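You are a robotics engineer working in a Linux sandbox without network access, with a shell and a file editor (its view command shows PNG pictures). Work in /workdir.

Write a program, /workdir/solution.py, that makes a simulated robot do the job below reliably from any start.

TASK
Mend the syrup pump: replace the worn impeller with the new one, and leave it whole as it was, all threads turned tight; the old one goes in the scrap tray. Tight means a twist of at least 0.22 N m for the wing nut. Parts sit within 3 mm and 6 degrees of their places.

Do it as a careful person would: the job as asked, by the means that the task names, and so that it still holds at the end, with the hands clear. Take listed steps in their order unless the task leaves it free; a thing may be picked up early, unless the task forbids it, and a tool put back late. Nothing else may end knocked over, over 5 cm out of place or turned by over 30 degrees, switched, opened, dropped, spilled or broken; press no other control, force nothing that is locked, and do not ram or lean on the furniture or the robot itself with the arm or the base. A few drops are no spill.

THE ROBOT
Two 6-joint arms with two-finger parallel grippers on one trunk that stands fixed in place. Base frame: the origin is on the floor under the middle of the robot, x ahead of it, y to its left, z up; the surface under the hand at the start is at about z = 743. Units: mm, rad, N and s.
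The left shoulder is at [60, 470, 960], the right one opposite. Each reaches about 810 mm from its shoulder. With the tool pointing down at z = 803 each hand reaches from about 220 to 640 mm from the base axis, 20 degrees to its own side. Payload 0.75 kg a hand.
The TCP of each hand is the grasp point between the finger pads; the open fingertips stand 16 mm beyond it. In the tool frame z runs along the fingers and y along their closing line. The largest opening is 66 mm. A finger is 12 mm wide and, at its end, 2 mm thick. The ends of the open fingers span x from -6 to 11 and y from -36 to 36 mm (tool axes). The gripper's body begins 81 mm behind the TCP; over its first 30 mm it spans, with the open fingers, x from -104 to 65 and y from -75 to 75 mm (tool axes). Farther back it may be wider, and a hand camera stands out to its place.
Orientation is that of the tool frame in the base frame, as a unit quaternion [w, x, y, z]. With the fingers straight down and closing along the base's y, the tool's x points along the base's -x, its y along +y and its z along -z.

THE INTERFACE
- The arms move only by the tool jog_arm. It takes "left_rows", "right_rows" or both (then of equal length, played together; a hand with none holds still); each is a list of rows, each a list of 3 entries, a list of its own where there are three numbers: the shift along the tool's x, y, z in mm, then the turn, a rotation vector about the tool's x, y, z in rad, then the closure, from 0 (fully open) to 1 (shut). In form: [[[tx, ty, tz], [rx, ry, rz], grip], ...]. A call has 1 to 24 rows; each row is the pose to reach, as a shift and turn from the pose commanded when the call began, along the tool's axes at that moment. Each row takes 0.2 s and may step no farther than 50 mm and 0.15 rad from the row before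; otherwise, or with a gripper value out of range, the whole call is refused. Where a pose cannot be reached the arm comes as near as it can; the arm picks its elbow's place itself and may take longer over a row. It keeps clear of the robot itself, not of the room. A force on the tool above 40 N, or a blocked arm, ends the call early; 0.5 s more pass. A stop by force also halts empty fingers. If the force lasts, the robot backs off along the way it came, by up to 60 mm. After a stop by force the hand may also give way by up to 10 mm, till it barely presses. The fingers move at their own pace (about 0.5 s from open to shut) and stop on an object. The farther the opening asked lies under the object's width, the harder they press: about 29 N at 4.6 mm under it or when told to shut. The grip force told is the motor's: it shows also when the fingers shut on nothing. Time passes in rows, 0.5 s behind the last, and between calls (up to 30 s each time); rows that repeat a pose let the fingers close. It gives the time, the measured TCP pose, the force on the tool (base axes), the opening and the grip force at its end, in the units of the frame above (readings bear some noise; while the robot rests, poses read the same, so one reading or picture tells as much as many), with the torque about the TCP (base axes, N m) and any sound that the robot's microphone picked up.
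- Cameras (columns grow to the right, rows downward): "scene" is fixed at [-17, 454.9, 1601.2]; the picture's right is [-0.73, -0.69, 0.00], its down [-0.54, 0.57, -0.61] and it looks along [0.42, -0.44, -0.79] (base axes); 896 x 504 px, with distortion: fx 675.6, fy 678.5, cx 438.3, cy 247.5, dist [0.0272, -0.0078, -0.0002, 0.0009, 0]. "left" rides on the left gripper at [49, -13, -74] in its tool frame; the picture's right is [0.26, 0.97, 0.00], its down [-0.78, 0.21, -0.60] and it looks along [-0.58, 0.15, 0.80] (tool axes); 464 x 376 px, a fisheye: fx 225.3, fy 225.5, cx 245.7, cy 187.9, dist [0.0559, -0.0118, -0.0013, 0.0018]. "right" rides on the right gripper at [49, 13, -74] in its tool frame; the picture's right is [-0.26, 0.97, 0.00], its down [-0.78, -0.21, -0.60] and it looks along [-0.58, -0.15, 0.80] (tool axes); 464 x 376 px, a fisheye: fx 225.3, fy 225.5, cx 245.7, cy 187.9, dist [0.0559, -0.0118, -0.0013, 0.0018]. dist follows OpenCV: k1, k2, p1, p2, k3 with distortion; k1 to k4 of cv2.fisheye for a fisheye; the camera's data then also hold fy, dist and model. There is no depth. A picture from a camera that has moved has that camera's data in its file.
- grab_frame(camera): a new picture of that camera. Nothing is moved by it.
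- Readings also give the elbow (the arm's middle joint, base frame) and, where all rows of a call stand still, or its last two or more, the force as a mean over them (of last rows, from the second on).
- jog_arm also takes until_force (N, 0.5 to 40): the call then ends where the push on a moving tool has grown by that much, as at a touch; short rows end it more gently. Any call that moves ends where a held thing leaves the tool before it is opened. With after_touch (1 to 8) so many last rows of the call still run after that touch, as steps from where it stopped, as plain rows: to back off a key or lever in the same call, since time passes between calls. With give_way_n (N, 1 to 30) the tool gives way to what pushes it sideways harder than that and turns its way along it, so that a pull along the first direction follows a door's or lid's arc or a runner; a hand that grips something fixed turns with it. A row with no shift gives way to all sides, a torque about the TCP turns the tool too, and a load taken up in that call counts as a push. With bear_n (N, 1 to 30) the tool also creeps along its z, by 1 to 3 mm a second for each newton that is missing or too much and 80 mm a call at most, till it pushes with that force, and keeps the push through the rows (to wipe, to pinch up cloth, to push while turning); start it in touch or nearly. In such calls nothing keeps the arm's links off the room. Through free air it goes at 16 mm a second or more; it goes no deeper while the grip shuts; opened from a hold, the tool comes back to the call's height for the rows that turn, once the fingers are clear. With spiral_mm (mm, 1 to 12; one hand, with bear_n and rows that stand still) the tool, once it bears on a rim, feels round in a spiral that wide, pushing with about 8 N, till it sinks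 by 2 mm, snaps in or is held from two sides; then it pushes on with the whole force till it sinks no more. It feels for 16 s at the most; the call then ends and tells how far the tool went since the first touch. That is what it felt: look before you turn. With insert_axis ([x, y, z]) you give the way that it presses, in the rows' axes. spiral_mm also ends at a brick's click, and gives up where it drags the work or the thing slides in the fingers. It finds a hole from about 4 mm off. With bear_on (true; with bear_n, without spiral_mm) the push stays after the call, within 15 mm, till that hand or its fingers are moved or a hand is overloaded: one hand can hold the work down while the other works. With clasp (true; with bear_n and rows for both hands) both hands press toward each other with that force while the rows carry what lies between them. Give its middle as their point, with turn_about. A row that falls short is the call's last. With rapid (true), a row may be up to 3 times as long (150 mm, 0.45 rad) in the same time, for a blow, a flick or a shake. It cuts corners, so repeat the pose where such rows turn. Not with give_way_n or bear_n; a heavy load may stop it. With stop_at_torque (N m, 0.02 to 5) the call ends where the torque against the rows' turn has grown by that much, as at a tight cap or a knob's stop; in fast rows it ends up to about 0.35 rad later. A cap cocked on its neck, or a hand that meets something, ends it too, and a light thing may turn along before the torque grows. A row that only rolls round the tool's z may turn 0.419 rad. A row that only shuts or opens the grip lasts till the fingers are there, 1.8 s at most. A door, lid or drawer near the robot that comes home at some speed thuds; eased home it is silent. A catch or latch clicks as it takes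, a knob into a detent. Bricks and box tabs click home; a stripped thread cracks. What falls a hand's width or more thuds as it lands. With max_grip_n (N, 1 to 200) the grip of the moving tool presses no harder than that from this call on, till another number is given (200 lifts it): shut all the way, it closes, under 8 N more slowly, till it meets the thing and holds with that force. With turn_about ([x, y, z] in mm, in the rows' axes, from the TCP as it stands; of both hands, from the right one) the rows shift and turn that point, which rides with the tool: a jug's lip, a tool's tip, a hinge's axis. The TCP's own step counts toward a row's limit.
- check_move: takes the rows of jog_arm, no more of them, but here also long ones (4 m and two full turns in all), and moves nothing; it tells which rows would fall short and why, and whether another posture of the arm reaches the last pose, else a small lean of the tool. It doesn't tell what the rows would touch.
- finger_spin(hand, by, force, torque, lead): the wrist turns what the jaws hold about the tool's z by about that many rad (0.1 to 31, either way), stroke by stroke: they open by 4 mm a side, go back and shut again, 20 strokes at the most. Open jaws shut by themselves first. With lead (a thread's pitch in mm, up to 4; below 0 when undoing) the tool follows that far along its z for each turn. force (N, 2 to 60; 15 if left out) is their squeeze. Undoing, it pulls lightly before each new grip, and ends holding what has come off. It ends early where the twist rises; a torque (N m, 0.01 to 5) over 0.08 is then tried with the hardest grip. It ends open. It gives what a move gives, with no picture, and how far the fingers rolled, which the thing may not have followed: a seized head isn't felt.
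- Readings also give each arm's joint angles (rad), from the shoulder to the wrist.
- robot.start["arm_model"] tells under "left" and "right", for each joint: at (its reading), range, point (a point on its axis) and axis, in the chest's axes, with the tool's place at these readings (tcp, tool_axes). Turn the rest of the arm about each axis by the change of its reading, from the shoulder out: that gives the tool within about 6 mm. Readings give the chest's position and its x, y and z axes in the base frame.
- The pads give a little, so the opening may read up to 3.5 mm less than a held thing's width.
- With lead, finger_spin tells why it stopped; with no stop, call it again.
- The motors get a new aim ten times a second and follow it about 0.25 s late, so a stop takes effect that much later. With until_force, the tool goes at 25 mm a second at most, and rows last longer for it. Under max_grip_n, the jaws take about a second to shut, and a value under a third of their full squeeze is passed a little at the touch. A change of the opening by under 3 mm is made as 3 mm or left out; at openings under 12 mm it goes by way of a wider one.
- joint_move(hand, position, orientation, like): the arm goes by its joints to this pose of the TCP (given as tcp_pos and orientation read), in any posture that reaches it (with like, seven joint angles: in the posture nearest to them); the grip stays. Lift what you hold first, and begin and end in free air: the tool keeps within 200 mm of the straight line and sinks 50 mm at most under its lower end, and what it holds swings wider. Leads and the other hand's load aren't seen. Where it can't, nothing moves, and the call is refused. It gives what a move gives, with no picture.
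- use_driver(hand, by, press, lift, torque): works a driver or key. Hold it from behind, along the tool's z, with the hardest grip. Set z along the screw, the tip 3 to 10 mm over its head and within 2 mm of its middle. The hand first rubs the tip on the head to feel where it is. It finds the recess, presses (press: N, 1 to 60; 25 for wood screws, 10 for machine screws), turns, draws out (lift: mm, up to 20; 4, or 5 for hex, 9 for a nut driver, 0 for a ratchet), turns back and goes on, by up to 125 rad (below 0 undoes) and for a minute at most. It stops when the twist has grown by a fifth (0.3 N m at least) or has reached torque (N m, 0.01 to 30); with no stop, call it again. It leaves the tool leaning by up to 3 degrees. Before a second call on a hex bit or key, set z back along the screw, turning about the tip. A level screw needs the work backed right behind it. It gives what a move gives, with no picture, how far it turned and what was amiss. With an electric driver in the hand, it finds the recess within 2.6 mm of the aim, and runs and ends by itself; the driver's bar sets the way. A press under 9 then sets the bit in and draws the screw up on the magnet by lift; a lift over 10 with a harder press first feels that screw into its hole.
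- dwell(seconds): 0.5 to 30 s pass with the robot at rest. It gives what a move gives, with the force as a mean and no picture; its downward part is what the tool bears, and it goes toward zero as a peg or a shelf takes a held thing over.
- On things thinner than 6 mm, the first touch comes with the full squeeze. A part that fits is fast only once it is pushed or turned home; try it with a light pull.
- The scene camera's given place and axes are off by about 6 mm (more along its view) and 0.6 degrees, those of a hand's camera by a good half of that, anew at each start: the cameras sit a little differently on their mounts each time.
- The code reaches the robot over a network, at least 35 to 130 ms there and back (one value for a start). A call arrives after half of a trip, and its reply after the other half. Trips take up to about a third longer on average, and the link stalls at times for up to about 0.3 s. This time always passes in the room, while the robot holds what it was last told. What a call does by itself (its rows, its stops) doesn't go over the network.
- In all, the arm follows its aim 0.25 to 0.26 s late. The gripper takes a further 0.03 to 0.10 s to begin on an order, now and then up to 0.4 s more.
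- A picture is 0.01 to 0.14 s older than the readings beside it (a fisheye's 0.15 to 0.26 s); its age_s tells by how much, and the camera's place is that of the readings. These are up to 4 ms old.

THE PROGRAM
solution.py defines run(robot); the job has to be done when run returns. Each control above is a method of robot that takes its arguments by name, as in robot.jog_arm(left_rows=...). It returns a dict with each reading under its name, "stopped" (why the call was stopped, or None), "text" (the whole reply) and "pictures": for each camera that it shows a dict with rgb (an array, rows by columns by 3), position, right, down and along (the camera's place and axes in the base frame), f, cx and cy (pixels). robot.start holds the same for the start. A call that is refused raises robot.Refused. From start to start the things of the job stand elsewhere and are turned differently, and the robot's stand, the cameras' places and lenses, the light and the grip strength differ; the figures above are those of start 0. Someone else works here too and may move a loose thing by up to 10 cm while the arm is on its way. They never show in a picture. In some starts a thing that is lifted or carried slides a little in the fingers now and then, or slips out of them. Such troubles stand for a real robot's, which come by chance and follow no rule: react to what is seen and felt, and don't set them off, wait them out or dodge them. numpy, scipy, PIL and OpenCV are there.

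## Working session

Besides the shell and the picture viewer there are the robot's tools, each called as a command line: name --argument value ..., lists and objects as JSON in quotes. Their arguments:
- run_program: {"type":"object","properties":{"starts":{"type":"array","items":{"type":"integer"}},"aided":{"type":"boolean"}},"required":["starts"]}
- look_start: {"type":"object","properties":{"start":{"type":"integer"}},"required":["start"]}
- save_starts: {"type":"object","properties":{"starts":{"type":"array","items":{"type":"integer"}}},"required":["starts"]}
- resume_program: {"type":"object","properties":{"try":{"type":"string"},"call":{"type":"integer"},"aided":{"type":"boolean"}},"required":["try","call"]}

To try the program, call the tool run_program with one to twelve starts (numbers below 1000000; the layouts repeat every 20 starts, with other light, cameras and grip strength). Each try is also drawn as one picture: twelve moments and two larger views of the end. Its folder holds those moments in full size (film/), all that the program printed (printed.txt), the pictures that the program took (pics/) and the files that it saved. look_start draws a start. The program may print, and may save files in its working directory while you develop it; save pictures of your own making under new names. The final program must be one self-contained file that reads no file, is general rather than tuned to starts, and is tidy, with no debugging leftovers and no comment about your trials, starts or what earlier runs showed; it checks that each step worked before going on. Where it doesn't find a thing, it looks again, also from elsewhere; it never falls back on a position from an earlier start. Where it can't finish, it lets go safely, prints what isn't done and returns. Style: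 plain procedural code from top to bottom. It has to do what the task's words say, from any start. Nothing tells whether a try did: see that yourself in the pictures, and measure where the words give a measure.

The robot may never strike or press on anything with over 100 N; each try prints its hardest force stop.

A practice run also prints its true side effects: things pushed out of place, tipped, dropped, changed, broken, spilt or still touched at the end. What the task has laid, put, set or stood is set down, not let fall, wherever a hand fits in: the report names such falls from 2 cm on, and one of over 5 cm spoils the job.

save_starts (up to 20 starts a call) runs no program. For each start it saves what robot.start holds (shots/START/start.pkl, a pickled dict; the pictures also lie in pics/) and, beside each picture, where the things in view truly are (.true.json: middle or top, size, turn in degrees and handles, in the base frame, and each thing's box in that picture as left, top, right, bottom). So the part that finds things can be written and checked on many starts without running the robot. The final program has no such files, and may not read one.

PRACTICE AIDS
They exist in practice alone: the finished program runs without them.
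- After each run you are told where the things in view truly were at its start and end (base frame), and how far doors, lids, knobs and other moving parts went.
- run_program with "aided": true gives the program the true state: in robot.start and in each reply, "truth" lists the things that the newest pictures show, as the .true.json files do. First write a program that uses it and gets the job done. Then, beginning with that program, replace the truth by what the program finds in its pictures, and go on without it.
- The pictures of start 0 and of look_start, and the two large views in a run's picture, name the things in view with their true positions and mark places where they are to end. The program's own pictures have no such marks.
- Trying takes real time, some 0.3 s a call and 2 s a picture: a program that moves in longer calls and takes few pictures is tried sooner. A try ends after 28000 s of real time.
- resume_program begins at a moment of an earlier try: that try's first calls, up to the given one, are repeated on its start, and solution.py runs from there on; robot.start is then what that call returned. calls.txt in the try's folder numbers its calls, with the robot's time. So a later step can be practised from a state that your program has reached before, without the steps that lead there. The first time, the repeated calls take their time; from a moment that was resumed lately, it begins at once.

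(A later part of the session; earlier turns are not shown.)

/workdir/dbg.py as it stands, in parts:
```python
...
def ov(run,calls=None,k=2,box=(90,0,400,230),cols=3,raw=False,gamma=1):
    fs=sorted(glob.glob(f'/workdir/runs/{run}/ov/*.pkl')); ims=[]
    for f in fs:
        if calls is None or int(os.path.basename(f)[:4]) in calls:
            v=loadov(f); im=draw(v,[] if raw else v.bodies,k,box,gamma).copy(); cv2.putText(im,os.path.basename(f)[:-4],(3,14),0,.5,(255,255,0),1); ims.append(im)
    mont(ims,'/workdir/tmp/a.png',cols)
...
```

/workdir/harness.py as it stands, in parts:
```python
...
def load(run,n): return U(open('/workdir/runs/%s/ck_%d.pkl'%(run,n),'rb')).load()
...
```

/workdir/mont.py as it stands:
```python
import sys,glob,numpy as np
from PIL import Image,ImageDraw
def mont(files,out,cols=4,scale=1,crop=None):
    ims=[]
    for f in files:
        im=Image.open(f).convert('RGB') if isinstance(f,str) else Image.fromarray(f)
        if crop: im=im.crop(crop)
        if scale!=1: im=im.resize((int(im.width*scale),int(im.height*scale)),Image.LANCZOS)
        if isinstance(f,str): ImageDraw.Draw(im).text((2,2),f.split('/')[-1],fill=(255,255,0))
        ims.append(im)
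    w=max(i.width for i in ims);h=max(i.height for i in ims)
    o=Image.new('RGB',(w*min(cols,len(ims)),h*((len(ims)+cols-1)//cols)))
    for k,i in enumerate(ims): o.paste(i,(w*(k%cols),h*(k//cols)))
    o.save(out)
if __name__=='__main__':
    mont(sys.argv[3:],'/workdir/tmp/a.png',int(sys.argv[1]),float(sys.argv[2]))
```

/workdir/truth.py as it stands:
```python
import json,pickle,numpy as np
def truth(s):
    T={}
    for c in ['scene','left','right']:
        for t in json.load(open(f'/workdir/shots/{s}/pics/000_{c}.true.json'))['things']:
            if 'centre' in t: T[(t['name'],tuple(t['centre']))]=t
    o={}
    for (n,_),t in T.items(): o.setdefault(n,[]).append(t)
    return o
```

```bash
cd /workdir && cat src/b_shapes.py src/c_vision.py; cat build.py rs.sh s.sh n.sh harness.py lint.py edit.py
```

```text
# ---------------------------------------------------------------- shapes of the parts

def lathe(profile, sides=24):
    """Corner points of a body turned about z from (radius, z) pairs."""
    a = np.arange(sides) * 2 * np.pi / sides
    return np.vstack([np.c_[r * np.cos(a), r * np.sin(a), np.full(sides, z)] for r, z in profile])


def drum(radius, bottom, top, sides=24):
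    return lathe([(radius, bottom), (radius, top)], sides)


def edge_samples(a, b, normals, step):
    count = max(1, round(norm(b - a) / step))
    return [np.r_[a + (b - a) * (k + 0.5) / count, unit(b - a), normals] for k in range(count)]


def make_shape(solids, rims=(), step=3.0):
    """A shape from convex solids and the rims of its holes.

    Each edge sample holds a point, its tangent and the normals of the two faces.
    """
    planes, edges = [], []
    for points in solids:
        hull = ConvexHull(points)
        planes.append(np.unique(hull.equations.round(5) + 0.0, axis=0))
        for i, neighbours in enumerate(hull.neighbors):
            for k, j in enumerate(neighbours):
                normals = hull.equations[[i, j], :3]
                if j > i and normals[0] @ normals[1] < 0.9999:
                    edges += edge_samples(*points[np.delete(hull.simplices[i], k)], normals.ravel(), step)
    edges = np.array(edges)
    beside = edges[:, :3] + 0.3 * unit(edges[:, 6:9] + edges[:, 9:])
    for faces in planes:
        depth = edges[:, :3] @ faces[:, :3].T + faces[:, 3]
        flush = (depth.max(1) < 0.02) & ((depth > -0.02).sum(1) < 2)
        keep = ~flush & ((beside @ faces[:, :3].T + faces[:, 3]).max(1) > 0)
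        edges, beside = edges[keep], beside[keep]
    holes = [e for rim in rims for a, b in zip(rim, np.roll(rim, 1, 0))
             for e in edge_samples(a, b, np.r_[UP, -UP], step)]
    return SimpleNamespace(solids=solids, planes=planes, edges=np.vstack([edges, *holes]))


def at_studs(*solids):
    return [apply(stud, points) for stud in STUDS for points in solids]


def rounded_box(x, y, bottom, top, r):
    cut = 0.29 * r
    insets = [(0, r, r), (r, 0, r), (r, r, 0), (cut, cut, r), (cut, r, cut), (r, cut, cut)]
    return np.vstack([grid([a - x, x - a], [b - y, y - b], [bottom + c, top - c]) for a, b, c in insets])


# The pump's frame lies on its axis at the cover's top face, with x toward the motor.
# A loose part's frame lies on its axis at its foot. All share one measured scale.
TABLE_Z = -104.0
STUDS = [turn(z=k * 2 * np.pi / 3) @ shift(60) for k in range(3)]
COVER_SEAT = shift(z=-8)
GEARBOX = rounded_box(50, 55, -98, -48, 5)
MOTOR = apply(shift(z=-73) @ turn(y=np.pi / 2), lathe([(30, 50), (30, 151), (25, 163)], 40))
BODY = [GEARBOX, MOTOR, grid([-65, 65], [-80, 80], [-104, -99]), drum(44, -48, -8, 72),
        *[apply(shift(z=-29) @ turn(x=np.pi / 2), drum(*port))
          for port in ((9.5, -76, 76), (12.5, 76, 80), (12.5, -80, -76))],
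        *at_studs(drum(11, -18, -8), grid([-20, 0], [-9, 9], [-18, -8]))]
LID = [drum(44, 0, 8, 72), lathe([(17, 8), (17, 30), (15, 32)], 36),
       *at_studs(drum(11, 0, 8), grid([-20, 0], [-9, 9], [0, 8]))]
OPEN_PUMP = make_shape(BODY + at_studs(drum(3, -8, 8, 12)), [lathe([(r, -8)], 72) for r in (30.9, 36, 39)])
RIM = make_shape([apply(turn(z=k * np.pi / 6), grid([31, 40], [-9, 9], [-48, -8])) for k in range(12)], step=50)
SHUT_PUMP = make_shape(BODY + [apply(COVER_SEAT, s) for s in LID], [lathe([(15, 24)], 36)])
COVER = make_shape(LID, [lathe([(15, 32)], 36), *at_studs(lathe([(3.4, 8)], 12))], 2.5)
VANE = [grid([5, 27.5], [-2, 2], [0, 27.4]), drum(2.5, 0, 27.4, 10) + [27.5, 0, 0]]
IMPELLER = make_shape([drum(10.5, 0, 44.5), *[apply(turn(z=k * np.pi / 3), s) for k in range(6) for s in VANE]],
                      [apply(turn(z=np.pi / 6), lathe([(5.8, 44.5)], 6))], 2.0)
WING = np.array([(x, y, z) for y in (-1.75, 1.75) for x, z in
                 [(5, 1.5), (12, 3.1), (19, 12.6), (18, 19.7), (16.1, 21.2), (9.4, 21.5), (5, 10)]])
NUT = make_shape([lathe([(7.3, 0), (7.3, 9.6), (6.7, 10.6)]), WING, WING * [-1, 1, 1]],
                 [lathe([(3.1, 10.6)], 16)], 1.2)
JAW = np.array([(8, 0, 15.5), (-1.7, 0, 15.4), (8, 1.75, 15.5), (-1.7, 1.75, 15.4), (-20.6, 5.2, -36.5),
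                (18.3, 5.2, -36.5), (18.3, 24.5, -36.5), (-20.6, 24.5, -36.5)])
KNUCKLE = apply(shift(17, 0, -56) @ turn(x=-np.pi / 2), drum(11, 6, 30, 12))
FINGER = make_shape([JAW], step=1.5)
FINGER_BULK = make_shape([JAW, np.vstack([JAW[4:], KNUCKLE, grid([-25, 25], [9, 30], [-85])])], step=50)


# ---------------------------------------------------------------- reading pictures

def make_view(picture, cast=None):
    """A picture with its lens, its gradients and how gold, brown, blue and red each pixel is."""
    fisheye = picture.get("model") == "fisheye"
    dist = list(picture.get("dist", [0.0] * 5))
    u, _, v = np.linalg.svd(np.c_[picture["right"], picture["down"], picture["along"]])
    camera = shift(*picture["position"])
    camera[:3, :3] = u @ v
    rgb = picture["rgb"].astype(np.float32)
    lab = cv2.GaussianBlur(cv2.cvtColor(rgb / 255, cv2.COLOR_RGB2Lab), (0, 0), 0.7)
    dx, dy = cv2.Sobel(lab, -1, 1, 0) / 8, cv2.Sobel(lab, -1, 0, 1) / 8
    level = np.log(cv2.GaussianBlur(rgb, (0, 0), 0.6) + 12)
    if cast is None:
        chroma = (level - level[..., 1:2])[lab[..., 0] > np.median(lab[..., 0])]
        cast = np.median(chroma[np.ptp(chroma, axis=1) < 0.4], axis=0)
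    r, g, b = np.moveaxis(level - cast, 2, 0)
    return SimpleNamespace(
        rgb=rgb, camera=camera, fisheye=fisheye, cast=cast, dx=dx, dy=dy, light=lab[..., 0], blockers=[],
        lens=[*(dist[3::-1] if fisheye else [dist[4], dist[1], dist[0]]), 1.0],
        focal=np.array([picture["f"], picture.get("fy", picture["f"])]),
        centre=np.array([picture["cx"], picture["cy"]]),
        grain=max(0.9, 2.2 * float(np.median(norm(dx)))),
        gold=ramp(g - b, 0.15, 0.4) * ramp(r - g, -0.12, 0.0) * ramp(g - b - 0.7 * (r - g), -0.05, 0.1),
        brown=ramp(r - b, 0.25, 0.45),
        blue=ramp(b - r, 0.2, 0.45),
        red=ramp(r - g, 0.35, 0.6) * ramp(0.7 * (r - g) - (g - b), -0.05, 0.1))


def ramp(values, low, high):
    return np.clip((values - low) / (high - low), 0, 1)


def hidden(view, points, bodies):
    """Which points lie outside the picture or behind one of the (shape, pose) bodies."""
    pixels = project(view, apply(inv(view.camera), points))
    lost = (pixels < 2).any(1) | (pixels > np.array(view.light.shape[::-1]) - 3).any(1)
    if view.fisheye:
        lost |= norm(pixels - view.centre) > 1.1 * view.focal[0]
    for shape, pose in [*bodies, *view.blockers]:
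        eye = apply(inv(pose), view.camera[:3, 3])
        sight = (apply(inv(pose), points) - eye).astype(np.float32)
        for faces in shape.planes:
            rest = np.flatnonzero(~lost)
            rate = sight[rest] @ faces[:, :3].T.astype(np.float32) + 1e-6
            cut = -(faces[:, :3] @ eye + faces[:, 3] + 0.15).astype(np.float32) / rate
            enter = np.where(rate < 0, cut, 0).max(1, initial=0)
            lost[rest] = enter < np.where(rate > 0, cut, 1).min(1, initial=1)
    return lost


def clearance(free):
    """For each cell of a map, the distance to the nearest that isn't free."""
    return CELL * cv2.distanceTransform(np.pad(free, 1).astype(np.uint8), cv2.DIST_L2, 5)[1:-1, 1:-1]


def bare(view):
    """How surely each pixel shows a bare stretch of table or board."""
    level = np.log(cv2.GaussianBlur(view.rgb, (0, 0), 1.2) + 20)
    contrast = cv2.morphologyEx(level, cv2.MORPH_GRADIENT, np.ones((4, 4), np.uint8)).max(2)
    return (1 - ramp(contrast, 0.08, 0.16)) * (1 - view.red) * (1 - view.gold)


def outline(view, shape, pose, others=()):
    """The edge samples of a shape that show in the view."""
    edges = shape.edges
    sight = apply(inv(pose), view.camera[:3, 3]) - edges[:, :3]
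    first, second = (edges[:, 6:9] * sight).sum(1) > 0, (edges[:, 9:] * sight).sum(1) > 0
    sharp = (edges[:, 6:9] * edges[:, 9:]).sum(1) < 0.5
    edges = edges[(first != second) | (first & sharp)]
    return edges[~hidden(view, apply(pose, edges[:, :3]), [(shape, pose), *others])]


def nearest_edges(view, edges, pose, reach):
    """For each sample: the normal in the picture, the best edge along it and whether there is one."""
    local = inv(view.camera) @ pose
    pixels = project(view, apply(local, edges[:, :3]))
    along = unit(project(view, apply(local, edges[:, :3] + 0.1 * edges[:, 3:6])) - pixels)
    normal = along[:, ::-1] * [-1, 1]
    steps = np.arange(-reach - 0.5, reach + 0.6, 0.5)
    line = pixels[:, None] + normal[:, None] * steps[:, None]
    dx, dy = sample(view.dx, line), sample(view.dy, line)
    across = cv2.blur(norm(dx * normal[:, None, :1] + dy * normal[:, None, 1:]), (3, 1))
    askew = norm(dx * along[:, None, :1] + dy * along[:, None, 1:])[:, 1:-1]
    before, here, after = across[:, :-2], across[:, 1:-1], across[:, 2:]
    peak = (here > before) & (here >= after) & (here > view.grain) & (askew < 0.6 * here)
    merit = peak * np.sqrt(here) * np.exp(-(steps[1:-1] / reach) ** 2)
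    offset = steps[1:-1] + 0.25 * (after - before) / np.maximum(2 * here - before - after, 1e-6)
    best = offset[np.arange(len(edges)), merit.argmax(1)]
    return normal, pixels + normal * best[:, None], merit.max(1) > 0


def fit_outline(view, sights, spread, reaches, start=None, noise=1.2):
    """Fit parameters, zero give or take spread, so that outlines lie on the picture's edges.

    sights holds (edge samples, function from parameters to their pose) pairs.
    Gives the parameters, the share of samples that lie on an edge, and their information.
    """
    spread = np.asarray(spread, float)
    x = np.zeros(len(spread)) if start is None else np.array(start, float)
    sights = [(edges, pose_at) for edges, pose_at in sights if len(edges)]
    if sum(len(edges) for edges, _ in sights) < 12:
        return x, 0.0, np.zeros((len(x), len(x)))
    to_camera = inv(view.camera)

    def pixels(y):
        return np.vstack([project(view, apply(to_camera @ pose_at(y), e[:, :3])) for e, pose_at in sights])

    for reach in reaches:
        matches = [nearest_edges(view, edges, pose_at(x), reach) for edges, pose_at in sights]
        normal, goal, found = (np.concatenate(column) for column in zip(*matches))
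        now = pixels(x)
        miss = ((now - goal) * normal).sum(1)
        slope = np.stack([((pixels(x + d) - now) * normal).sum(1) for d in np.diag(spread / 100)], 1) * 100
        step = np.zeros(len(x))
        for _ in range(4):
            weight = found / (1 + ((miss + slope @ step) * 3 / reach) ** 2) ** 2 / noise ** 2
            info = slope.T @ (slope * weight[:, None])
            step = -np.linalg.solve(info + np.eye(len(x)), slope.T @ (weight * miss) + x / spread)
        x = x + step * spread
    share = np.mean(found * np.exp(-((miss + slope @ step) / 0.9) ** 2))
    return x, share, info / np.outer(spread, spread)


def fit_shape(view, shape, pose, spread, reaches=(4, 3, 2, 2), others=(), tries=1):
    """Refine a shape's pose from a few starts. Gives the pose, the share on edges and the information."""
    random = np.random.default_rng(0)
    sights = [(outline(view, shape, pose, others), lambda x: pose @ to_pose(x))]
    starts = [random.normal(0, 0.8, 6) * spread * (k > 0) for k in range(tries)]
    x = max((fit_outline(view, sights, spread, reaches, s) for s in starts), key=lambda fit: fit[1])[0]
    sights = [(outline(view, shape, pose @ to_pose(x), others), sights[0][1])]
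    x, share, info = fit_outline(view, sights, spread, (2, 2, 1.5), x)
    return pose @ to_pose(x), share, info


def sized(pose, scale):
    return pose @ np.diag([scale, scale, scale, 1.0])


def standing(place):
    return shift(*place[:3]) @ turn(z=place[3])


def pump_merit(view, places, scale=1.0):
    """How well the picture's colours match the shut pump at each (x, y, z, yaw) place."""
    cos, sin = np.cos(places[:, 3:]), np.sin(places[:, 3:])

    def colour(image, points):
        x, y, z = np.asarray(points, float).T * scale
        world = places[:, None, :3] + np.stack([cos * x - sin * y, sin * x + cos * y, 0 * cos + z], -1)
        return sample(image, project(view, apply(inv(view.camera), world))).mean(1)

    size = 8 * view.focal[0] / norm(view.camera[:3, 3] - places[:, :3].mean(0))
    gold = np.sqrt(cv2.GaussianBlur(view.gold, (0, 0), size))
    blue = cv2.GaussianBlur(view.blue, (0, 0), size / 2)
    nuts = np.array([colour(gold, [apply(stud, [0, 0, 11])]) for stud in STUDS])
    disc = lathe([(34, 0)], 9)
    return (nuts.mean(0) + nuts.min(0) - colour(gold, disc) - colour(blue, disc)
            + 0.5 * colour(blue, grid([95, 120, 145], [-15, 15], [-65]))
            - 0.3 * colour(blue, [(130, -62, -73), (130, 62, -73), (205, 0, -73)]))


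def edge_merit(view, edges, poses, blur):
    """How well the picture's edges match these edge samples at each pose."""
    if not len(edges):
        return np.zeros(len(poses))
    edges = edges[::len(edges) // 90 + 1].astype(np.float32)
    local = (inv(view.camera) @ poses).astype(np.float32).transpose(0, 2, 1)
    points = edges[:, :3] @ local[:, :3, :3] + local[:, 3:, :3]
    pixels = project(view, points)
    along = unit(project(view, points + edges[:, 3:6] @ local[:, :3, :3]) - pixels)
    xx, yy, xy = ((a * b).sum(2) for a, b in ((view.dx, view.dx), (view.dy, view.dy), (view.dx, view.dy)))
    field = np.dstack([yy - xx, -2 * xy]) / (xx + yy + 3 * view.grain ** 2)[..., None]
    seen = sample(cv2.GaussianBlur(field, (0, 0), blur), pixels)
    u, v = along[..., 0], along[..., 1]
    return (seen[..., 0] * (u * u - v * v) + seen[..., 1] * 2 * u * v).mean(1)


def search_shape(view, shape, poses, spread, others=()):
    """Fit a shape, starting from the likeliest of many poses. Gives the pose and the share on edges."""
    merit = edge_merit(view, outline(view, shape, poses[len(poses) // 2], others), poses, 1.3)
    fits = [fit_shape(view, shape, poses[k], spread, others=others, tries=2)
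            for k in np.argsort(-merit)[[0, 1, 3, 6, 10]]]
    return max(fits, key=lambda fit: fit[1])[:2]


import glob,sys
src=''.join(open(f).read() for f in sorted(glob.glob('/workdir/src/*.py')))
open('/workdir/core.py','w').write(src.rstrip()+'\n')
if 'final' in sys.argv: open('/workdir/solution.py','w').write(src.rstrip()+'\n')
#!/bin/bash
# rs.sh run step : write a solution.py that resumes at the checkpoint of that step; no args: whole job
cd /workdir; python build.py; python lint.py
if [ -z "$1" ]; then cp dev_solution.py solution.py; exit; fi
n=$(grep "CHECKPOINT $2 " runs/$1/notes.txt | sed -E 's/^\[([0-9]+).*/\1/')
cat > solution.py <<F
import sys; sys.path.insert(0,'/workdir')
import harness,core
def run(robot): harness.go(robot,lambda w:core.work(w.resume('$1',$n),$2))
F
echo call $n
#!/bin/bash
# s.sh run : step summary;  s.sh run a b [exclude regex] : notes between calls
cd /workdir; r=$(basename $(ls -d runs/$1* | tail -1))
if [ -z "$2" ]; then
for d in runs/$1*; do r=$(basename $d); echo "== $r: $(grep CHECKPOINT $d/notes.txt | sed -E 's/^\[([0-9]+) .*CHECKPOINT ([0-9]+).*/\2@\1/' | xargs) short:$(grep -c 'out of reach app' $d/notes.txt)"
./n.sh $r "TROUBLE|>>|Error|File|REFUSED" | grep -v "out of reach app\|torque grew" | cut -c1-150 | head -12; done
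else ./n.sh $r | awk -v a=$2 -v b=$3 '$1>=a && $1<=b' | grep -vE "${4:-XXX}" | cut -c1-125; fi
#!/bin/bash
# n.sh run [grep -E pattern] : compact notes
grep -E "${2:-.}" /workdir/runs/$1/notes.txt | sed -E 's/ +/ /g; s/([0-9]\.[0-9][0-9])[0-9]+/\1/g; s/^\[([0-9]+) [0-9]+s\]/\1/; s/\[ /[/g; s/ \]/]/g; s/ \[(-?0\.0* ?){3}\]//; s/,//g'
"""dev wrapper: logs calls, notes, overlays and checkpoints"""
import os; os.environ['OMP_NUM_THREADS']='1'; os.environ['OPENBLAS_NUM_THREADS']='1'
import pickle,time,copy,traceback,numpy as np,cv2
import core,dbg
from PIL import Image
np.set_printoptions(precision=3,suppress=True,linewidth=220)
SH=lambda:{k:v for k,v in vars(core).items() if k.isupper() and hasattr(v,'edges')}
class P(pickle.Pickler):
    def persistent_id(s,o): return next((k for k,v in SH().items() if v is o),None) if isinstance(o,core.SimpleNamespace) else None
class U(pickle.Unpickler):
    def persistent_load(s,k): return SH()[k]
def load(run,n): return U(open('/workdir/runs/%s/ck_%d.pkl'%(run,n),'rb')).load()
class Wrap:
    def __init__(s,robot,n0=0):
        s.r=robot; s.start=robot.start; s.Refused=robot.Refused; s.log=[('start',{},robot.start)]; s.n=n0; s.t=0
        s.f=open('notes.txt','w'); os.makedirs('ov',exist_ok=True); s.k=0
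        core.note=s.note; core.show=s.show; core.checkpoint=s.checkpoint
    def __getattr__(s,n):
        def f(**k):
            try: r=getattr(s.r,n)(**k)
            except s.Refused as e: s.note('REFUSED',n,e); raise
            s.n+=1; s.t=r.get('time_s',s.t); s.log.append((n,k,{a:b for a,b in r.items() if a!='pictures'}))
            extra={a:b for a,b in r.items() if b and not a.startswith(('left_','right_','chest')) and a not in('text','time_s','truth','pictures','taken') and 'joints allow' not in a and 'stops so far' not in a}
            if extra: s.note('  >>',n,extra)
            return r
        return f
    def note(s,*a):
        print('[%d %.0fs]'%(s.n,s.t),*[('%.3f'%x if isinstance(x,(float,np.floating)) else x) for x in a],file=s.f,flush=True)
    def show(s,view,bodies,tag=''):
        s.k+=1; d={k:v for k,v in vars(view).items() if k in('camera','fisheye','cast','lens','focal','centre','tool','width','read','joints')}
        d['png']=cv2.imencode('.png',view.rgb.astype(np.uint8))[1]
        name=lambda sh:[k for k,v in vars(core).items() if v is sh][0]
        d['bodies']=[(name(sh),p) for sh,p in bodies]; d['blockers']=[(name(sh),p) for sh,p in view.blockers]; d['truth']=s.log[-1][2].get('truth')
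        pickle.dump(d,open('ov/%04d_%03d%s.pkl'%(s.n,s.k,tag),'wb'))
    def checkpoint(s,job,name):
        r=job.robot; job.robot=None
        for v in job.sightings:
            for k in ('rgb','dx','dy','light','gold','blue','red','brown','blockers'): vars(v).pop(k,None)
        P(open('ck_%d.pkl'%s.n,'wb')).dump(job); job.robot=r; s.note('CHECKPOINT',name)
    def resume(s,run,n):
        job=load(run,n); job.robot=s; s.n=n; return job
    def close(s): pickle.dump(s.log,open('log.pkl','wb'))
def go(robot,fn):
    w=Wrap(robot)
    try: fn(w)
    except Exception as e: print('EXC',repr(e)[:200]); w.note(traceback.format_exc())
    finally: w.close()
import ast,builtins,sys,symtable
f=sys.argv[1] if len(sys.argv)>1 else 'core.py'; src=open(f).read(); top=symtable.symtable(src,f,'exec')
defined={s.get_name() for s in top.get_symbols() if s.is_assigned() or s.is_imported()}; used=set()
def walk(t):
    for s in t.get_symbols():
        if s.is_global() and s.is_referenced():
            used.add(s.get_name())
            if s.get_name() not in defined and not hasattr(builtins,s.get_name()): print('undefined',s.get_name(),'in',t.get_name())
    for c in t.get_children(): walk(c)
walk(top); print('unused',defined-used-{'run'}); print('long',[i+1 for i,l in enumerate(src.split('\n')) if len(l)>120 and 'note(' not in l], 'lines',src.count('\n'))
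def sub(f,a,b):
    f='/workdir/src/'+f+'.py'; s=open(f).read(); assert s.count(a)==1,(f,a,s.count(a)); open(f,'w').write(s.replace(a,b))
def cut(f,a,b,new):
    f='/workdir/src/'+f+'.py'; s=open(f).read(); i=s.index(a); j=s.index(b,i+1) if b else len(s); open(f,'w').write(s[:i]+new+s[j:])
def put(new,after=None):
    """replace functions by name, or insert after a function"""
    import re,glob
    for body in re.split(r'\n\n\n(?=def )',new.strip('\n')):
        name=re.match(r'def (\w+)',body)[1]; done=False
        for n,keep in ((name,False),(after,True)):
            for f in sorted(glob.glob('/workdir/src/*.py')):
                s=open(f).read(); m=n and not done and re.search(r'^def %s\(.*?\n\n\n'%n,s,re.S|re.M)
                if m: open(f,'w').write(s[:m.end() if keep else m.start()]+body+'\n\n\n'+s[m.end():]); done=True
        assert done,name; after=name
def drop(*names):
    import re,glob
    for f in glob.glob('/workdir/src/*.py'):
        s=open(f).read()
        for n in names: s=re.sub(r'^def %s\(.*?\n\n\n'%n,'',s,1,re.S|re.M)
        open(f,'w').write(s)
```

```bash
cd /workdir; ls; ls runs 2>/dev/null | tail -30; cat t8.py dbg.py
```

```text
__pycache__
build.py
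core.py
dbg.py
dev_solution.py
edit.py
fit0.py
fit1.py
fit2.py
fit3.py
fit4.py
fit5.py
geo.py
harness.py
kin.py
leads.py
lint.py
mont.py
n.sh
pics
plot.py
pm.py
refine.py
rs.sh
runs
s.sh
servo.py
shots
solution.py
src
start0
summ.py
t1.py
t2.py
t3.py
t4.py
t5.py
t6.py
t7.py
t8.py
tmp
truth.py
zoom.py
002_start1
003_start0
003_start16
003_start19
003_start3
004_start9
005_start9
006_start9
007_start9
008_start9
009_start2
009_start9
010_start9
011_start9
012_start9
013_start9
014_start9
015_start9
016_start9
017_start9
018_start9
019_start2
020_start2
021_start2
from dbg import *
import harness
def data(run,name,ck):
    L=pickle.load(open(f'runs/{run}/log.pkl','rb'))
    job=harness.load(*ck); arm=job.arms[name=='right']; n0=ck[1]
    aim=arm.aim; D=[]
    for i,(n,k,r) in enumerate(L[1:],n0+1):
        if name+'_rows' not in k: continue
        job.reading=r; row=k[name+'_rows'][-1]; aim=aim@to_pose(np.r_[row[0],row[1]])
        if r['stopped']: aim=read_pose(job,arm); continue
        q=read_joints(job,arm); b=turn(z=-bearing(arm,aim[:3,3]))[:3,:3]
        D.append(np.r_[i,q,1000*(joints_for(arm,aim)-q),b@r[name+'_ft_force'],b@r[name+'_ft_torque']])
    return np.array(D)
def pr(D,a,b):
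    for d in D[(D[:,0]>=a)&(D[:,0]<=b)]: print(int(d[0]),(1000*d[1:7]).round().astype(int),d[7:13].round().astype(int),d[13:16].round().astype(int),d[16:].round(2))
if __name__=='__main__':
    D=data('020_start2','right',('019_start2',45))
    pr(D,284,293); pr(D,325,335); pr(D,355,366); pr(D,419,429)
    E=D[(D[:,0]>=450)&(D[:,0]<675)]; E=E[abs(E[:,2]-np.median(E[:,2]))<.03]
    A=np.c_[E[:,7:13],np.ones(len(E))]; c=np.linalg.lstsq(A,E[:,13:],rcond=None)[0]; print(c.T.round(3),(A@c-E[:,13:]).std(0),E[:,13:].std(0),E[:,7:13].std(0),E[0,1:7])
    for s in range(20):
        p=world(s)[0][:2,3]; t=np.array(truth(s)['scrap tray'][0]['centre'][:2]); print(s,*[int(norm(x-[60,y])) for x in (p,t) for y in (-470,470)],end=' | ')
import os; os.environ['OMP_NUM_THREADS']='1'; os.environ['OPENBLAS_NUM_THREADS']='1'
import pickle,time,glob,sys
from core import *
from mont import mont
from truth import truth
np.set_printoptions(precision=2,suppress=True,linewidth=200)
def draw(view,bodies,k=3,box=None,gamma=1,others=()):
    im=cv2.resize((255*(view.rgb/255)**gamma).astype(np.uint8),None,fx=k,fy=k,interpolation=cv2.INTER_CUBIC)
    for i,(shape,pose) in enumerate(bodies):
        e=outline(view,shape,pose,[b for j,b in enumerate(bodies) if j!=i]+list(others))
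        if not len(e): continue
        uv=project(view,apply(inv(view.camera)@pose,e[:,:3])); n,q,ok=nearest_edges(view,e,pose,2)
        for u,o,qq in zip(uv,ok,q): cv2.circle(im,tuple((((u+.5)*k-.5)*16).astype(int)),14,(0,255,0) if o and norm(u-qq)<.7 else (255,0,0),-1,cv2.LINE_AA,4)
    if box is not None:
        box=[max(0,int(b)) for b in box]; im=im[box[1]*k:box[3]*k,box[0]*k:box[2]*k]
    return im
def world(st):
    t=truth(st); s=(t['syrup pump'][0]['size'][0]+t['syrup pump'][0]['size'][1])/(160+227); c=np.mean([n['centre'] for n in t['wing nut']],0)
    return shift(c[0],c[1],t['syrup pump'][0]['foot_top_z'][0]+104*s)@turn(z=np.radians(t['syrup pump'][0]['yaw']+90)),s
import core
def loadov(f):
    d=pickle.load(open(f,'rb')); C=d['camera']; L=d['lens']
    v=make_view(dict(rgb=cv2.imdecode(d['png'],1),position=C[:3,3],right=C[:3,0],down=C[:3,1],along=C[:3,2],model='fisheye' if d['fisheye'] else 'radial',dist=L[3::-1] if d['fisheye'] else [L[2],L[1],0,0,L[0]],f=d['focal'][0],fy=d['focal'][1],cx=d['centre'][0],cy=d['centre'][1]),d['cast'])
    v.blockers=[(getattr(core,n),p) for n,p in d['blockers']]; v.bodies=[(getattr(core,n),p) for n,p in d['bodies']]; v.names=[n for n,p in d['bodies']]
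    for k in ('tool','width','read','joints','truth'): setattr(v,k,d.get(k))
    return v
def ov(run,calls=None,k=2,box=(90,0,400,230),cols=3,raw=False,gamma=1):
    fs=sorted(glob.glob(f'/workdir/runs/{run}/ov/*.pkl')); ims=[]
    for f in fs:
        if calls is None or int(os.path.basename(f)[:4]) in calls:
            v=loadov(f); im=draw(v,[] if raw else v.bodies,k,box,gamma).copy(); cv2.putText(im,os.path.basename(f)[:-4],(3,14),0,.5,(255,255,0),1); ims.append(im)
    mont(ims,'/workdir/tmp/a.png',cols)
def rectify(v,pose,xr,yr,k=12,gamma=.7,gs=5):
    X,Y=np.meshgrid(np.arange(xr[0],xr[1],1/k),np.arange(yr[1],yr[0],-1/k)); P=np.stack([X,Y,0*X],-1)
    im=(255*(cv2.remap(v.rgb,project(v,apply(inv(v.camera)@pose,P)).astype(np.float32),None,cv2.INTER_CUBIC).clip(0,255)/255)**gamma).astype(np.uint8)
    for x in range(int(np.ceil(xr[0]/gs))*gs,int(xr[1])+1,gs):
        for y in range(int(np.ceil(yr[0]/gs))*gs,int(yr[1])+1,gs): cv2.circle(im,(int((x-xr[0])*k),int((yr[1]-y)*k)),2 if x and y else 3,(0,255,255) if x and y else (255,0,255),-1)
    return im
def at(run,c,i=0): return loadov(sorted(glob.glob('/workdir/runs/%s/ov/%04d*'%(run,c)))[i])
```

```bash
cd /workdir && ./s.sh 021 444 760 "anchor|settle|slide" | cut -c1-110 | head -150
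```

```text
444 seat cover 0.58 [0.18 -0.11 -0.09 -0.01 0.00 0.00]
444 CHECKPOINT 12 turn wing nut 1 tight
446 see wing nut 0.46 [1.41 0.63 -1.70 -0. 0.00 -0.01]
448 see wing nut 0.54 [-0.12 0.14 0.01 -0. 0. 0.00]
450 shut wing nut 13.70 28.60
454 held 0.48 [-0.11 0.36 -0.28 0.00 -0.00 0.01]
456 held 0.45 [0.01 -0.02 -0.01 0.00 -0.00 -0.01]
470 start [0.56 1.11 3.59] [-0.5 0.5 10.8] 0.05 12.90
471 start [1.06 0.98 3.39] [0.7 2.0 10.6] 0.04 12.90
472 start [1.37 0.39 2.79] [-2.7 -2.6 8.2] 0.08 12.90
473 start [0.85 0.29 2.49] [-4.2 -1.7 8.0] 0.08 12.90
481 nut 0.84 0.55 [-0.53 -0.13 4.73 0.00 0.00 1.97]
484 nut 0.99 0.73 [-0.17 0.25 4.51 -0. -0. 1.98]
485 shut wing nut 12.90 29.00
488 nut 0.95 0.60 [-0.28 -0.16 4.15 0.00 -0. 1.26]
489 shut wing nut 13.30 29.60
492 nut 0.90 0.57 [-0.55 -0.26 2.57 0.00 0. 1.97]
494 nut 0.99 0.74 [-0.17 0.09 3.17 -0. -0. 1.96]
496 shut wing nut 12.90 29.10
499 nut 0.89 0.54 [-0.40 0.03 3.34 0. -0. 1.24]
501 shut wing nut 13.70 29.70
504 nut 0.86 0.54 [-0.27 -0.15 1.94 0.00 0.00 1.99]
509 nut 0.98 0.73 [-0.18 0.14 1.57 -0.00 -0. 2.00]
510 shut wing nut 12.90 29.00
511 slow [-0.02 0.11 0.06] 12.90 -3.24
512 slow [0.2 -0.1 0.01] 12.90 1.26
513 slow [0.21 -0.17 0.01] 12.90 -0.01
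514 slow [0.23 -0.21 0.1] 12.90 5.13
515 slow [-0.06 -0.02 0.11] 12.90 3.53
517 nut 0.97 0.59 [-0.36 -0.31 1.11 0.00 -0.00 1.24]
522 shut wing nut 13.70 28.50
523 slow [-0.15 0.22 0.04] 12.90 0.75
524 slow [-0.12 0.18 0.06] 12.90 7.88
525 slow [-0.03 0.01 0.06] 12.90 1.58
526 slow [0.26 -0.26 0.02] 12.90 -2.92
527 slow [0.21 -0.29 0.36] 13.30 18.74
528 >> jog_arm {'stopped': 'stopped in row 8 (right hand): the torque grew by the amount asked; the commanded 
528 tight [0.13 -0.05 0.02] 13.70 1962.00 -1.04
529 tight [0.1 0.14 0.33] 13.30 1963.00 22.95
530 tight [-0.32 -0.12 0.39] 13.70 1981.00 29.95
531 tight [-0.09 -0.28 0.64] 13.70 1991.00 44.96
533 nut 0.98 0.51 [-0.14 -0.13 -0.01 0. 0. 2.98]
534 CHECKPOINT 13 turn wing nut 2 tight
537 see wing nut 0.45 [-0.10 -0.54 -0.75 -0.00 0.00 -0.02]
540 see wing nut 0.53 [-0.59 0.26 0.91 -0. -0. 0.00]
544 shut wing nut 13.70 28.90
548 held 0.44 [0.17 -0.39 -0.45 0.00 -0.00 0.]
550 held 0.49 [0.35 0.13 -0.22 0.00 -0.00 -0.00]
563 start [1.38 -1.41 3.48] [0.7 0.3 11.8] 0.07 13.70
564 start [-0.19 -2.45 3.19] [-4.1 -6.2 11.0] 0.06 13.70
565 start [-2.85 0.08 1.98] [-1.9 -0.1 9.0] 0.08 12.90
566 start [-3.07 3.34 2.32] [-3.2 -0.6 6.7] 0.03 12.90
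572 held 0.51 [0.31 0.28 3.49 -0.01 -0.16 0.37]
575 held 0.48 [-0.12 0.05 0.70 -0.01 -0.00 0.00]
589 start [0.73 0.90 3.37] [-2.0 0.4 19.1] 0.05 14.00
590 start [1.43 0.89 3.97] [-6.5 -5.6 13.0] 0.08 13.30
591 start [2.34 -0.54 4.17] [-4.9 -5.6 16.3] 0.16 14.00
592 start [0.75 -1.13 3.48] [-3.9 -3.6 16.7] 0.04 13.70
600 nut 0.50 0.65 [0.45 -0.31 3.62 0. 0. 2.87]
605 nut 0.89 0.55 [0.40 0.57 3.47 0. 0. 2.57]
607 shut wing nut 13.70 29.30
610 nut 1.00 0.65 [-0.09 0.74 1.94 -0. -0. -0.00]
615 nut 1.00 0.71 [0.17 -0.31 3.28 0. -0. 0.]
619 shut wing nut 12.90 29.40
622 nut 0.94 0.54 [-0.32 0.08 2.25 -0.00 -0.00 2.74]
625 shut wing nut 13.70 29.90
628 nut 1.00 0.58 [-0.66 0.65 1.06 0. -0.00 0.39]
633 nut 0.95 0.67 [-0.08 -0.32 1.49 0. -0.00 0.39]
635 shut wing nut 12.90 29.10
636 slow [-0.18 0.2 0.05] 12.90 0.82
637 slow [0.15 -0.1 0.05] 12.90 1.51
638 slow [0.03 -0.01 0.06] 12.90 1.31
639 slow [0.08 -0.1 0.12] 12.90 9.38
640 slow [0.15 -0.04 0.06] 12.90 9.87
642 nut 0.95 0.55 [-0.42 -0.20 0.65 -0.00 -0.00 2.76]
646 shut wing nut 13.70 29.10
647 slow [-0.14 0.14 0.08] 12.90 3.15
648 slow [0.18 -0.04 0.02] 12.90 2.26
649 slow [0.23 -0.11 0.04] 12.90 2.08
650 slow [-0.18 0.2 0.06] 12.90 -1.23
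651 slow [0.28 -0.27 0.02] 12.90 0.53
652 slow [0.26 -0.2 0.08] 12.90 4.57
653 slow [-0.27 0.19 0.08] 12.90 1.21
655 nut 1.00 0.53 [-0.34 0.52 0.01 0.00 -0. 0.39]
659 nut 0.93 0.65 [0.07 -0.40 -0.02 0.00 -0. 0.38]
661 shut wing nut 12.90 29.20
662 slow [-0.09 0.32 0.04] 12.90 -1.81
663 slow [0.15 -0.06 0.17] 12.90 9.88
664 slow [0.16 -0.12 0.27] 12.90 14.69
665 >> jog_arm {'stopped': 'stopped in row 8 (right hand): the torque grew by the amount asked; the commanded 
665 tight [0.16 -0.14 0.02] 13.70 2066.00 -0.42
666 tight [0.19 -0.06 0.31] 13.70 2068.00 22.57
667 tight [0.29 -0.05 0.45] 13.70 2087.00 28.57
668 tight [0.31 0.01 0.54] 13.70 2105.00 35.57
670 nut 0.99 0.54 [-0.54 -0.08 0.91 0.00 -0.00 1.28]
671 CHECKPOINT 14 turn wing nut 3 tight
674 see wing nut 0.00 [-0. -0. 0. 0.00 0.00 0.]
678 merit 0.39 [360. -303. 742.99]
678 merit 0.47 [360. -303. 742.99]
678 merit 0.15 [372. -300. 742.99]
678 find wing nut [(array([360. -303. 743.]) np.float64(0.43)) (array([360. -303. 743.]) np.float64(0.41)) (ar
682 merit 0.41 [363. -303. 742.99]
682 merit 0.26 [351. -303. 742.99]
682 merit 0.14 [363. -312. 742.99]
682 find wing nut [(array([363. -303. 742.]) np.float64(0.33)) (array([349. -304. 741.]) np.float64(0.13)) (ar
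686 merit 0.40 [357. -300. 742.99]
686 merit 0.21 [348. -309. 742.99]
686 merit 0.17 [372. -300. 742.99]
686 merit 0.12 [360. -309. 742.99]
686 merit 0.42 [360. -303. 742.99]
686 merit 0.39 [450. -39. 742.99]
686 merit 0.28 [348. -309. 742.99]
686 merit 0.24 [372. -303. 742.99]
686 find wing nut [(array([358. -301. 745.]) np.float64(0.29)) (array([349. -308. 742.]) np.float64(0.21)) (ar
690 merit 0.45 [360. -303. 742.99]
690 merit 0.13 [372. -300. 742.99]
690 merit 0.43 [360. -303. 742.99]
690 merit 0.12 [375. -300. 742.99]
690 find wing nut [(array([360. -304. 743.]) np.float64(0.44)) (array([372. -298. 743.]) np.float64(0.12)) (ar
692 see wing nut 0.44 [0.11 -1.34 -2.11 -0. -0.00 -0.01]
694 see wing nut 0.51 [0.8 -0.53 -1.09 -0. 0. 0.00]
700 shut wing nut 13.70 29.40
704 held 0.50 [-0.02 -0.36 -0.32 -0. 0.00 0.03]
706 held 0.43 [0.70 -0.11 -1.00 0.00 -0.00 -0.00]
715 start [-0.22 0.39 5.63] [-1.7 0.3 13.0] 0.01 13.70
716 start [-0.46 1.19 5.53] [-3.8 -3.5 8.7] 0.03 13.70
717 start [1.70 -0.42 3.55] [-0.4 0.5 5.7] 0.01 12.90
718 start [-0.27 -0.91 2.35] [-2.8 -2.0 10.1] 0.06 12.90
726 nut 1.00 0.63 [0.24 0.29 3.83 -0.00 0. 1.51]
730 nut 0.97 0.71 [-0.04 -0.32 5.63 -0. -0. 1.51]
734 shut wing nut 12.90 28.70
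737 nut 0.95 0.64 [0.04 0.26 3.18 -0.00 -0. 0.73]
740 shut wing nut 13.70 28.90
743 nut 1.00 0.63 [0.09 0.17 2.32 -0. -0. 1.50]
748 nut 1.00 0.72 [0.01 -0.41 3.87 -0. -0. 1.50]
749 shut wing nut 12.90 29.00
752 nut 0.98 0.65 [0.14 0.23 1.44 -0.00 0. 0.74]
755 shut wing nut 13.30 29.30
756 slow [-0.18 0.23 0.03] 12.90 -0.77
757 slow [0.14 -0.05 0.14] 12.90 11.36
758 slow [0.11 0.02 0.06] 12.90 2.05
759 slow [0.29 -0.3 0.04] 12.90 -8.48
760 slow [-0.25 0.28 0.01] 12.90 -0.82
```

```bash
cd /workdir && ./s.sh 021 760 790 "anchor" | cut -c1-130; ./s.sh 021 550 575 "XXX" | cut -c1-110; python - <<'E'
import pickle
L=pickle.load(open('runs/021_start2/log.pkl','rb'))
for i,(n,k,r) in enumerate(L[1:],314):
    if any('out of reach' in a for a in r) : print(i,n,r['text'][:900]); print([a for a in r]); break
print(L[528-313][2]['text'][:700])
E
```

```text
760 slow [-0.25 0.28 0.01] 12.90 -0.82
761 slow [0.23 -0.2 0.09] 12.90 1.27
762 slow [0.31 -0.02 0.03] 12.90 -4.14
764 nut 1.00 0.60 [0.75 0.41 0.92 -0.00 0.00 1.49]
768 settle 3 [-0.4 -0.4 -0.7 -0.3 0.2 0.4]
769 nut 0.95 0.73 [-0.11 0.04 2.43 0. 0. 1.49]
769 settle 0 [0.3 0.7 -0.8 -0.5 -0.9 -1.5]
770 shut wing nut 12.90 29.20
773 nut 0.96 0.60 [0.12 0.11 0.99 -0.00 0. 0.77]
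776 settle 3 [0.1 -0.1 0.1 -0.4 0.7 -0.3]
777 shut wing nut 13.30 28.70
778 slow [-0.14 0.23 0.05] 12.90 -3.37
779 slow [-0.09 0.0 0.12] 12.90 2.76
780 slow [-0.09 0.07 0.08] 12.90 4.44
781 slow [0.34 -0.22 0.02] 12.90 -2.08
782 slow [0.23 -0.27 0.07] 12.90 0.57
783 slow [0.16 -0.22 0.12] 12.90 3.67
784 slow [0.19 -0.18 0.08] 12.90 1.27
786 nut 1.00 0.61 [0.56 0.29 -0.35 -0.00 -0. 1.49]
789 settle 2 [-0.9 0.5 -0.8 -0.3 -0. 0.5]
790 nut 0.93 0.72 [0.11 -0.18 1.38 0. -0. 1.48]
550 anchor 0.59 [-1. -1. 1. 1. 0. -6.]
550 held 0.49 [0.35 0.13 -0.22 0.00 -0.00 -0.00]
555 settle 5 [0.3 0. 1.4 -0. 0. 0.6]
556 slide 0.00 0 [0.1 -0.4 6.4 -0.1 0.4 -0.5] [-5.1 -5.6 0.3]
557 slide 0.70 0 [0. -0.3 5. -0.2 0.7 -0.5] [-1.1 -1.6 3.6]
558 slide 1.20 0 [0.1 -0.2 4.3 -0.1 0.3 -0.5] [-1.3 -1.1 4.4]
559 slide 2.30 0 [0.4 -0. 4.2 -0.1 0.4 -0.5] [2.4 2.6 12.8]
560 slide 3.70 0 [0.6 0.2 3.8 -0.1 -0.9 -0.] [0.3 0.7 13.3]
561 slide 4.90 0 [1.5 1. 2.7 0.8 -1. 0.] [-0.1 0.3 9.6]
562 slide 5.00 1 [1.5 1. 2.7 0.8 -1. 0.] [0.2 0.9 10.9]
563 start [1.38 -1.41 3.48] [0.7 0.3 11.8] 0.07 13.70
564 start [-0.19 -2.45 3.19] [-4.1 -6.2 11.0] 0.06 13.70
565 start [-2.85 0.08 1.98] [-1.9 -0.1 9.0] 0.08 12.90
566 start [-3.07 3.34 2.32] [-3.2 -0.6 6.7] 0.03 12.90
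567 slide 0.00 0 [0.4 -1.3 -3.8 -1.1 -1.1 -0.1] [-5.6 -6.4 -1.9]
568 slide 2.90 0 [2.6 0.9 0.9 0.7 -0.8 -0.7] [0.0 -0.9 0.6]
572 anchor 0.56 [-1. -0. 1. 0. -1. -6.]
572 held 0.51 [0.31 0.28 3.49 -0.01 -0.16 0.37]
574 settle 2 [0.2 0.6 0.6 0.2 -0.4 -1.]
575 anchor 0.48 [-2. 1. 1. 2. -1. -7.]
575 held 0.48 [-0.12 0.05 0.70 -0.01 -0.00 0.00]
799 jog_arm time_s: 1304.4
left_tcp_pos: [333.1, 557.7, 1048.4]
left_orientation: [0.015, -0.019, 0.999, -0.03]
left_ft_force: [0.6, -0.1, -0.3]
left_ft_torque: [0.05, -0.07, 0.01]
left_grip_width: 65.9
left_finger_force: 0.2
left_joint angles: [-0.356, -0.243, 0.0, 1.873, 0.066, 1.506, -0.325]
left_elbow: [46.9, 465.2, 1265.9]
right_tcp_pos: [310.1, -125.2, 862.3]
right_orientation: [-0.003, 0.782, 0.624, 0.002]
right_ft_force: [-1.0, -0.5, -1.3]
right_ft_torque: [0.17, -0.19, 0.1]
right_grip_width: 52.3
right_finger_force: 0.1
right_joint angles: [0.941, 0.384, 0.0, 1.726, 0.007, 1.026, 2.731]
right_elbow: [159.1, -335.2, 1216.0]
right hand out of reach, approached as far as the arm can: row 1 (row 1: the arm can't take that pose from this posture; short by 0.0 mm and 0.07 rad)
right joints allow a turn about the tool's z of: [0.175, -5.76]
chest position: [0.2, 0.1, 959.9]
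chest axes: [[1.0, 0.0,
['stopped', 'text', 'time_s', 'left_tcp_pos', 'left_orientation', 'left_ft_force', 'left_ft_torque', 'left_grip_width', 'left_finger_force', 'left_joint angles', 'left_elbow', 'right_tcp_pos', 'right_orientation', 'right_ft_force', 'right_ft_torque', 'right_grip_width', 'right_finger_force', 'right_joint angles', 'right_elbow', 'right hand out of reach, approached as far as the arm can', "right joints allow a turn about the tool's z of", 'chest position', 'chest axes']
time_s: 847.6
left_tcp_pos: [333.2, 557.8, 1048.5]
left_orientation: [0.014, -0.018, 0.999, -0.03]
left_ft_force: [0.1, 0.2, -0.8]
left_ft_torque: [0.05, -0.09, 0.04]
left_grip_width: 65.9
left_finger_force: 0.1
left_joint angles: [-0.356, -0.243, 0.0, 1.873, 0.066, 1.504, -0.325]
left_elbow: [46.9, 465.2, 1265.9]
right_tcp_pos: [392.3, -172.9, 862.3]
right_orientation: [-0.004, 0.583, 0.813, 0.008]
right_ft_force: [-1.1, -0.8, 0.1]
right_ft_torque: [0.13, -0.05, 0.02]
right_grip_width: 13.7
right_finger_force: 28.9
right_joint angles: [0.724, 0.435, 0.0, 1.641, 0.012, 1.052, 1.962]
right_elbow: [194.9, -350.1, 1206.9]
right joints allow a turn about the tool's z of: [1.047, -4.887]
chest po
```

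```bash
cd /workdir && python -c "
from dbg import *
ov('021_start2',[548,550,572,674,692,694],k=2,box=(100,20,400,260),cols=3)"
```

```text
(no output)
```

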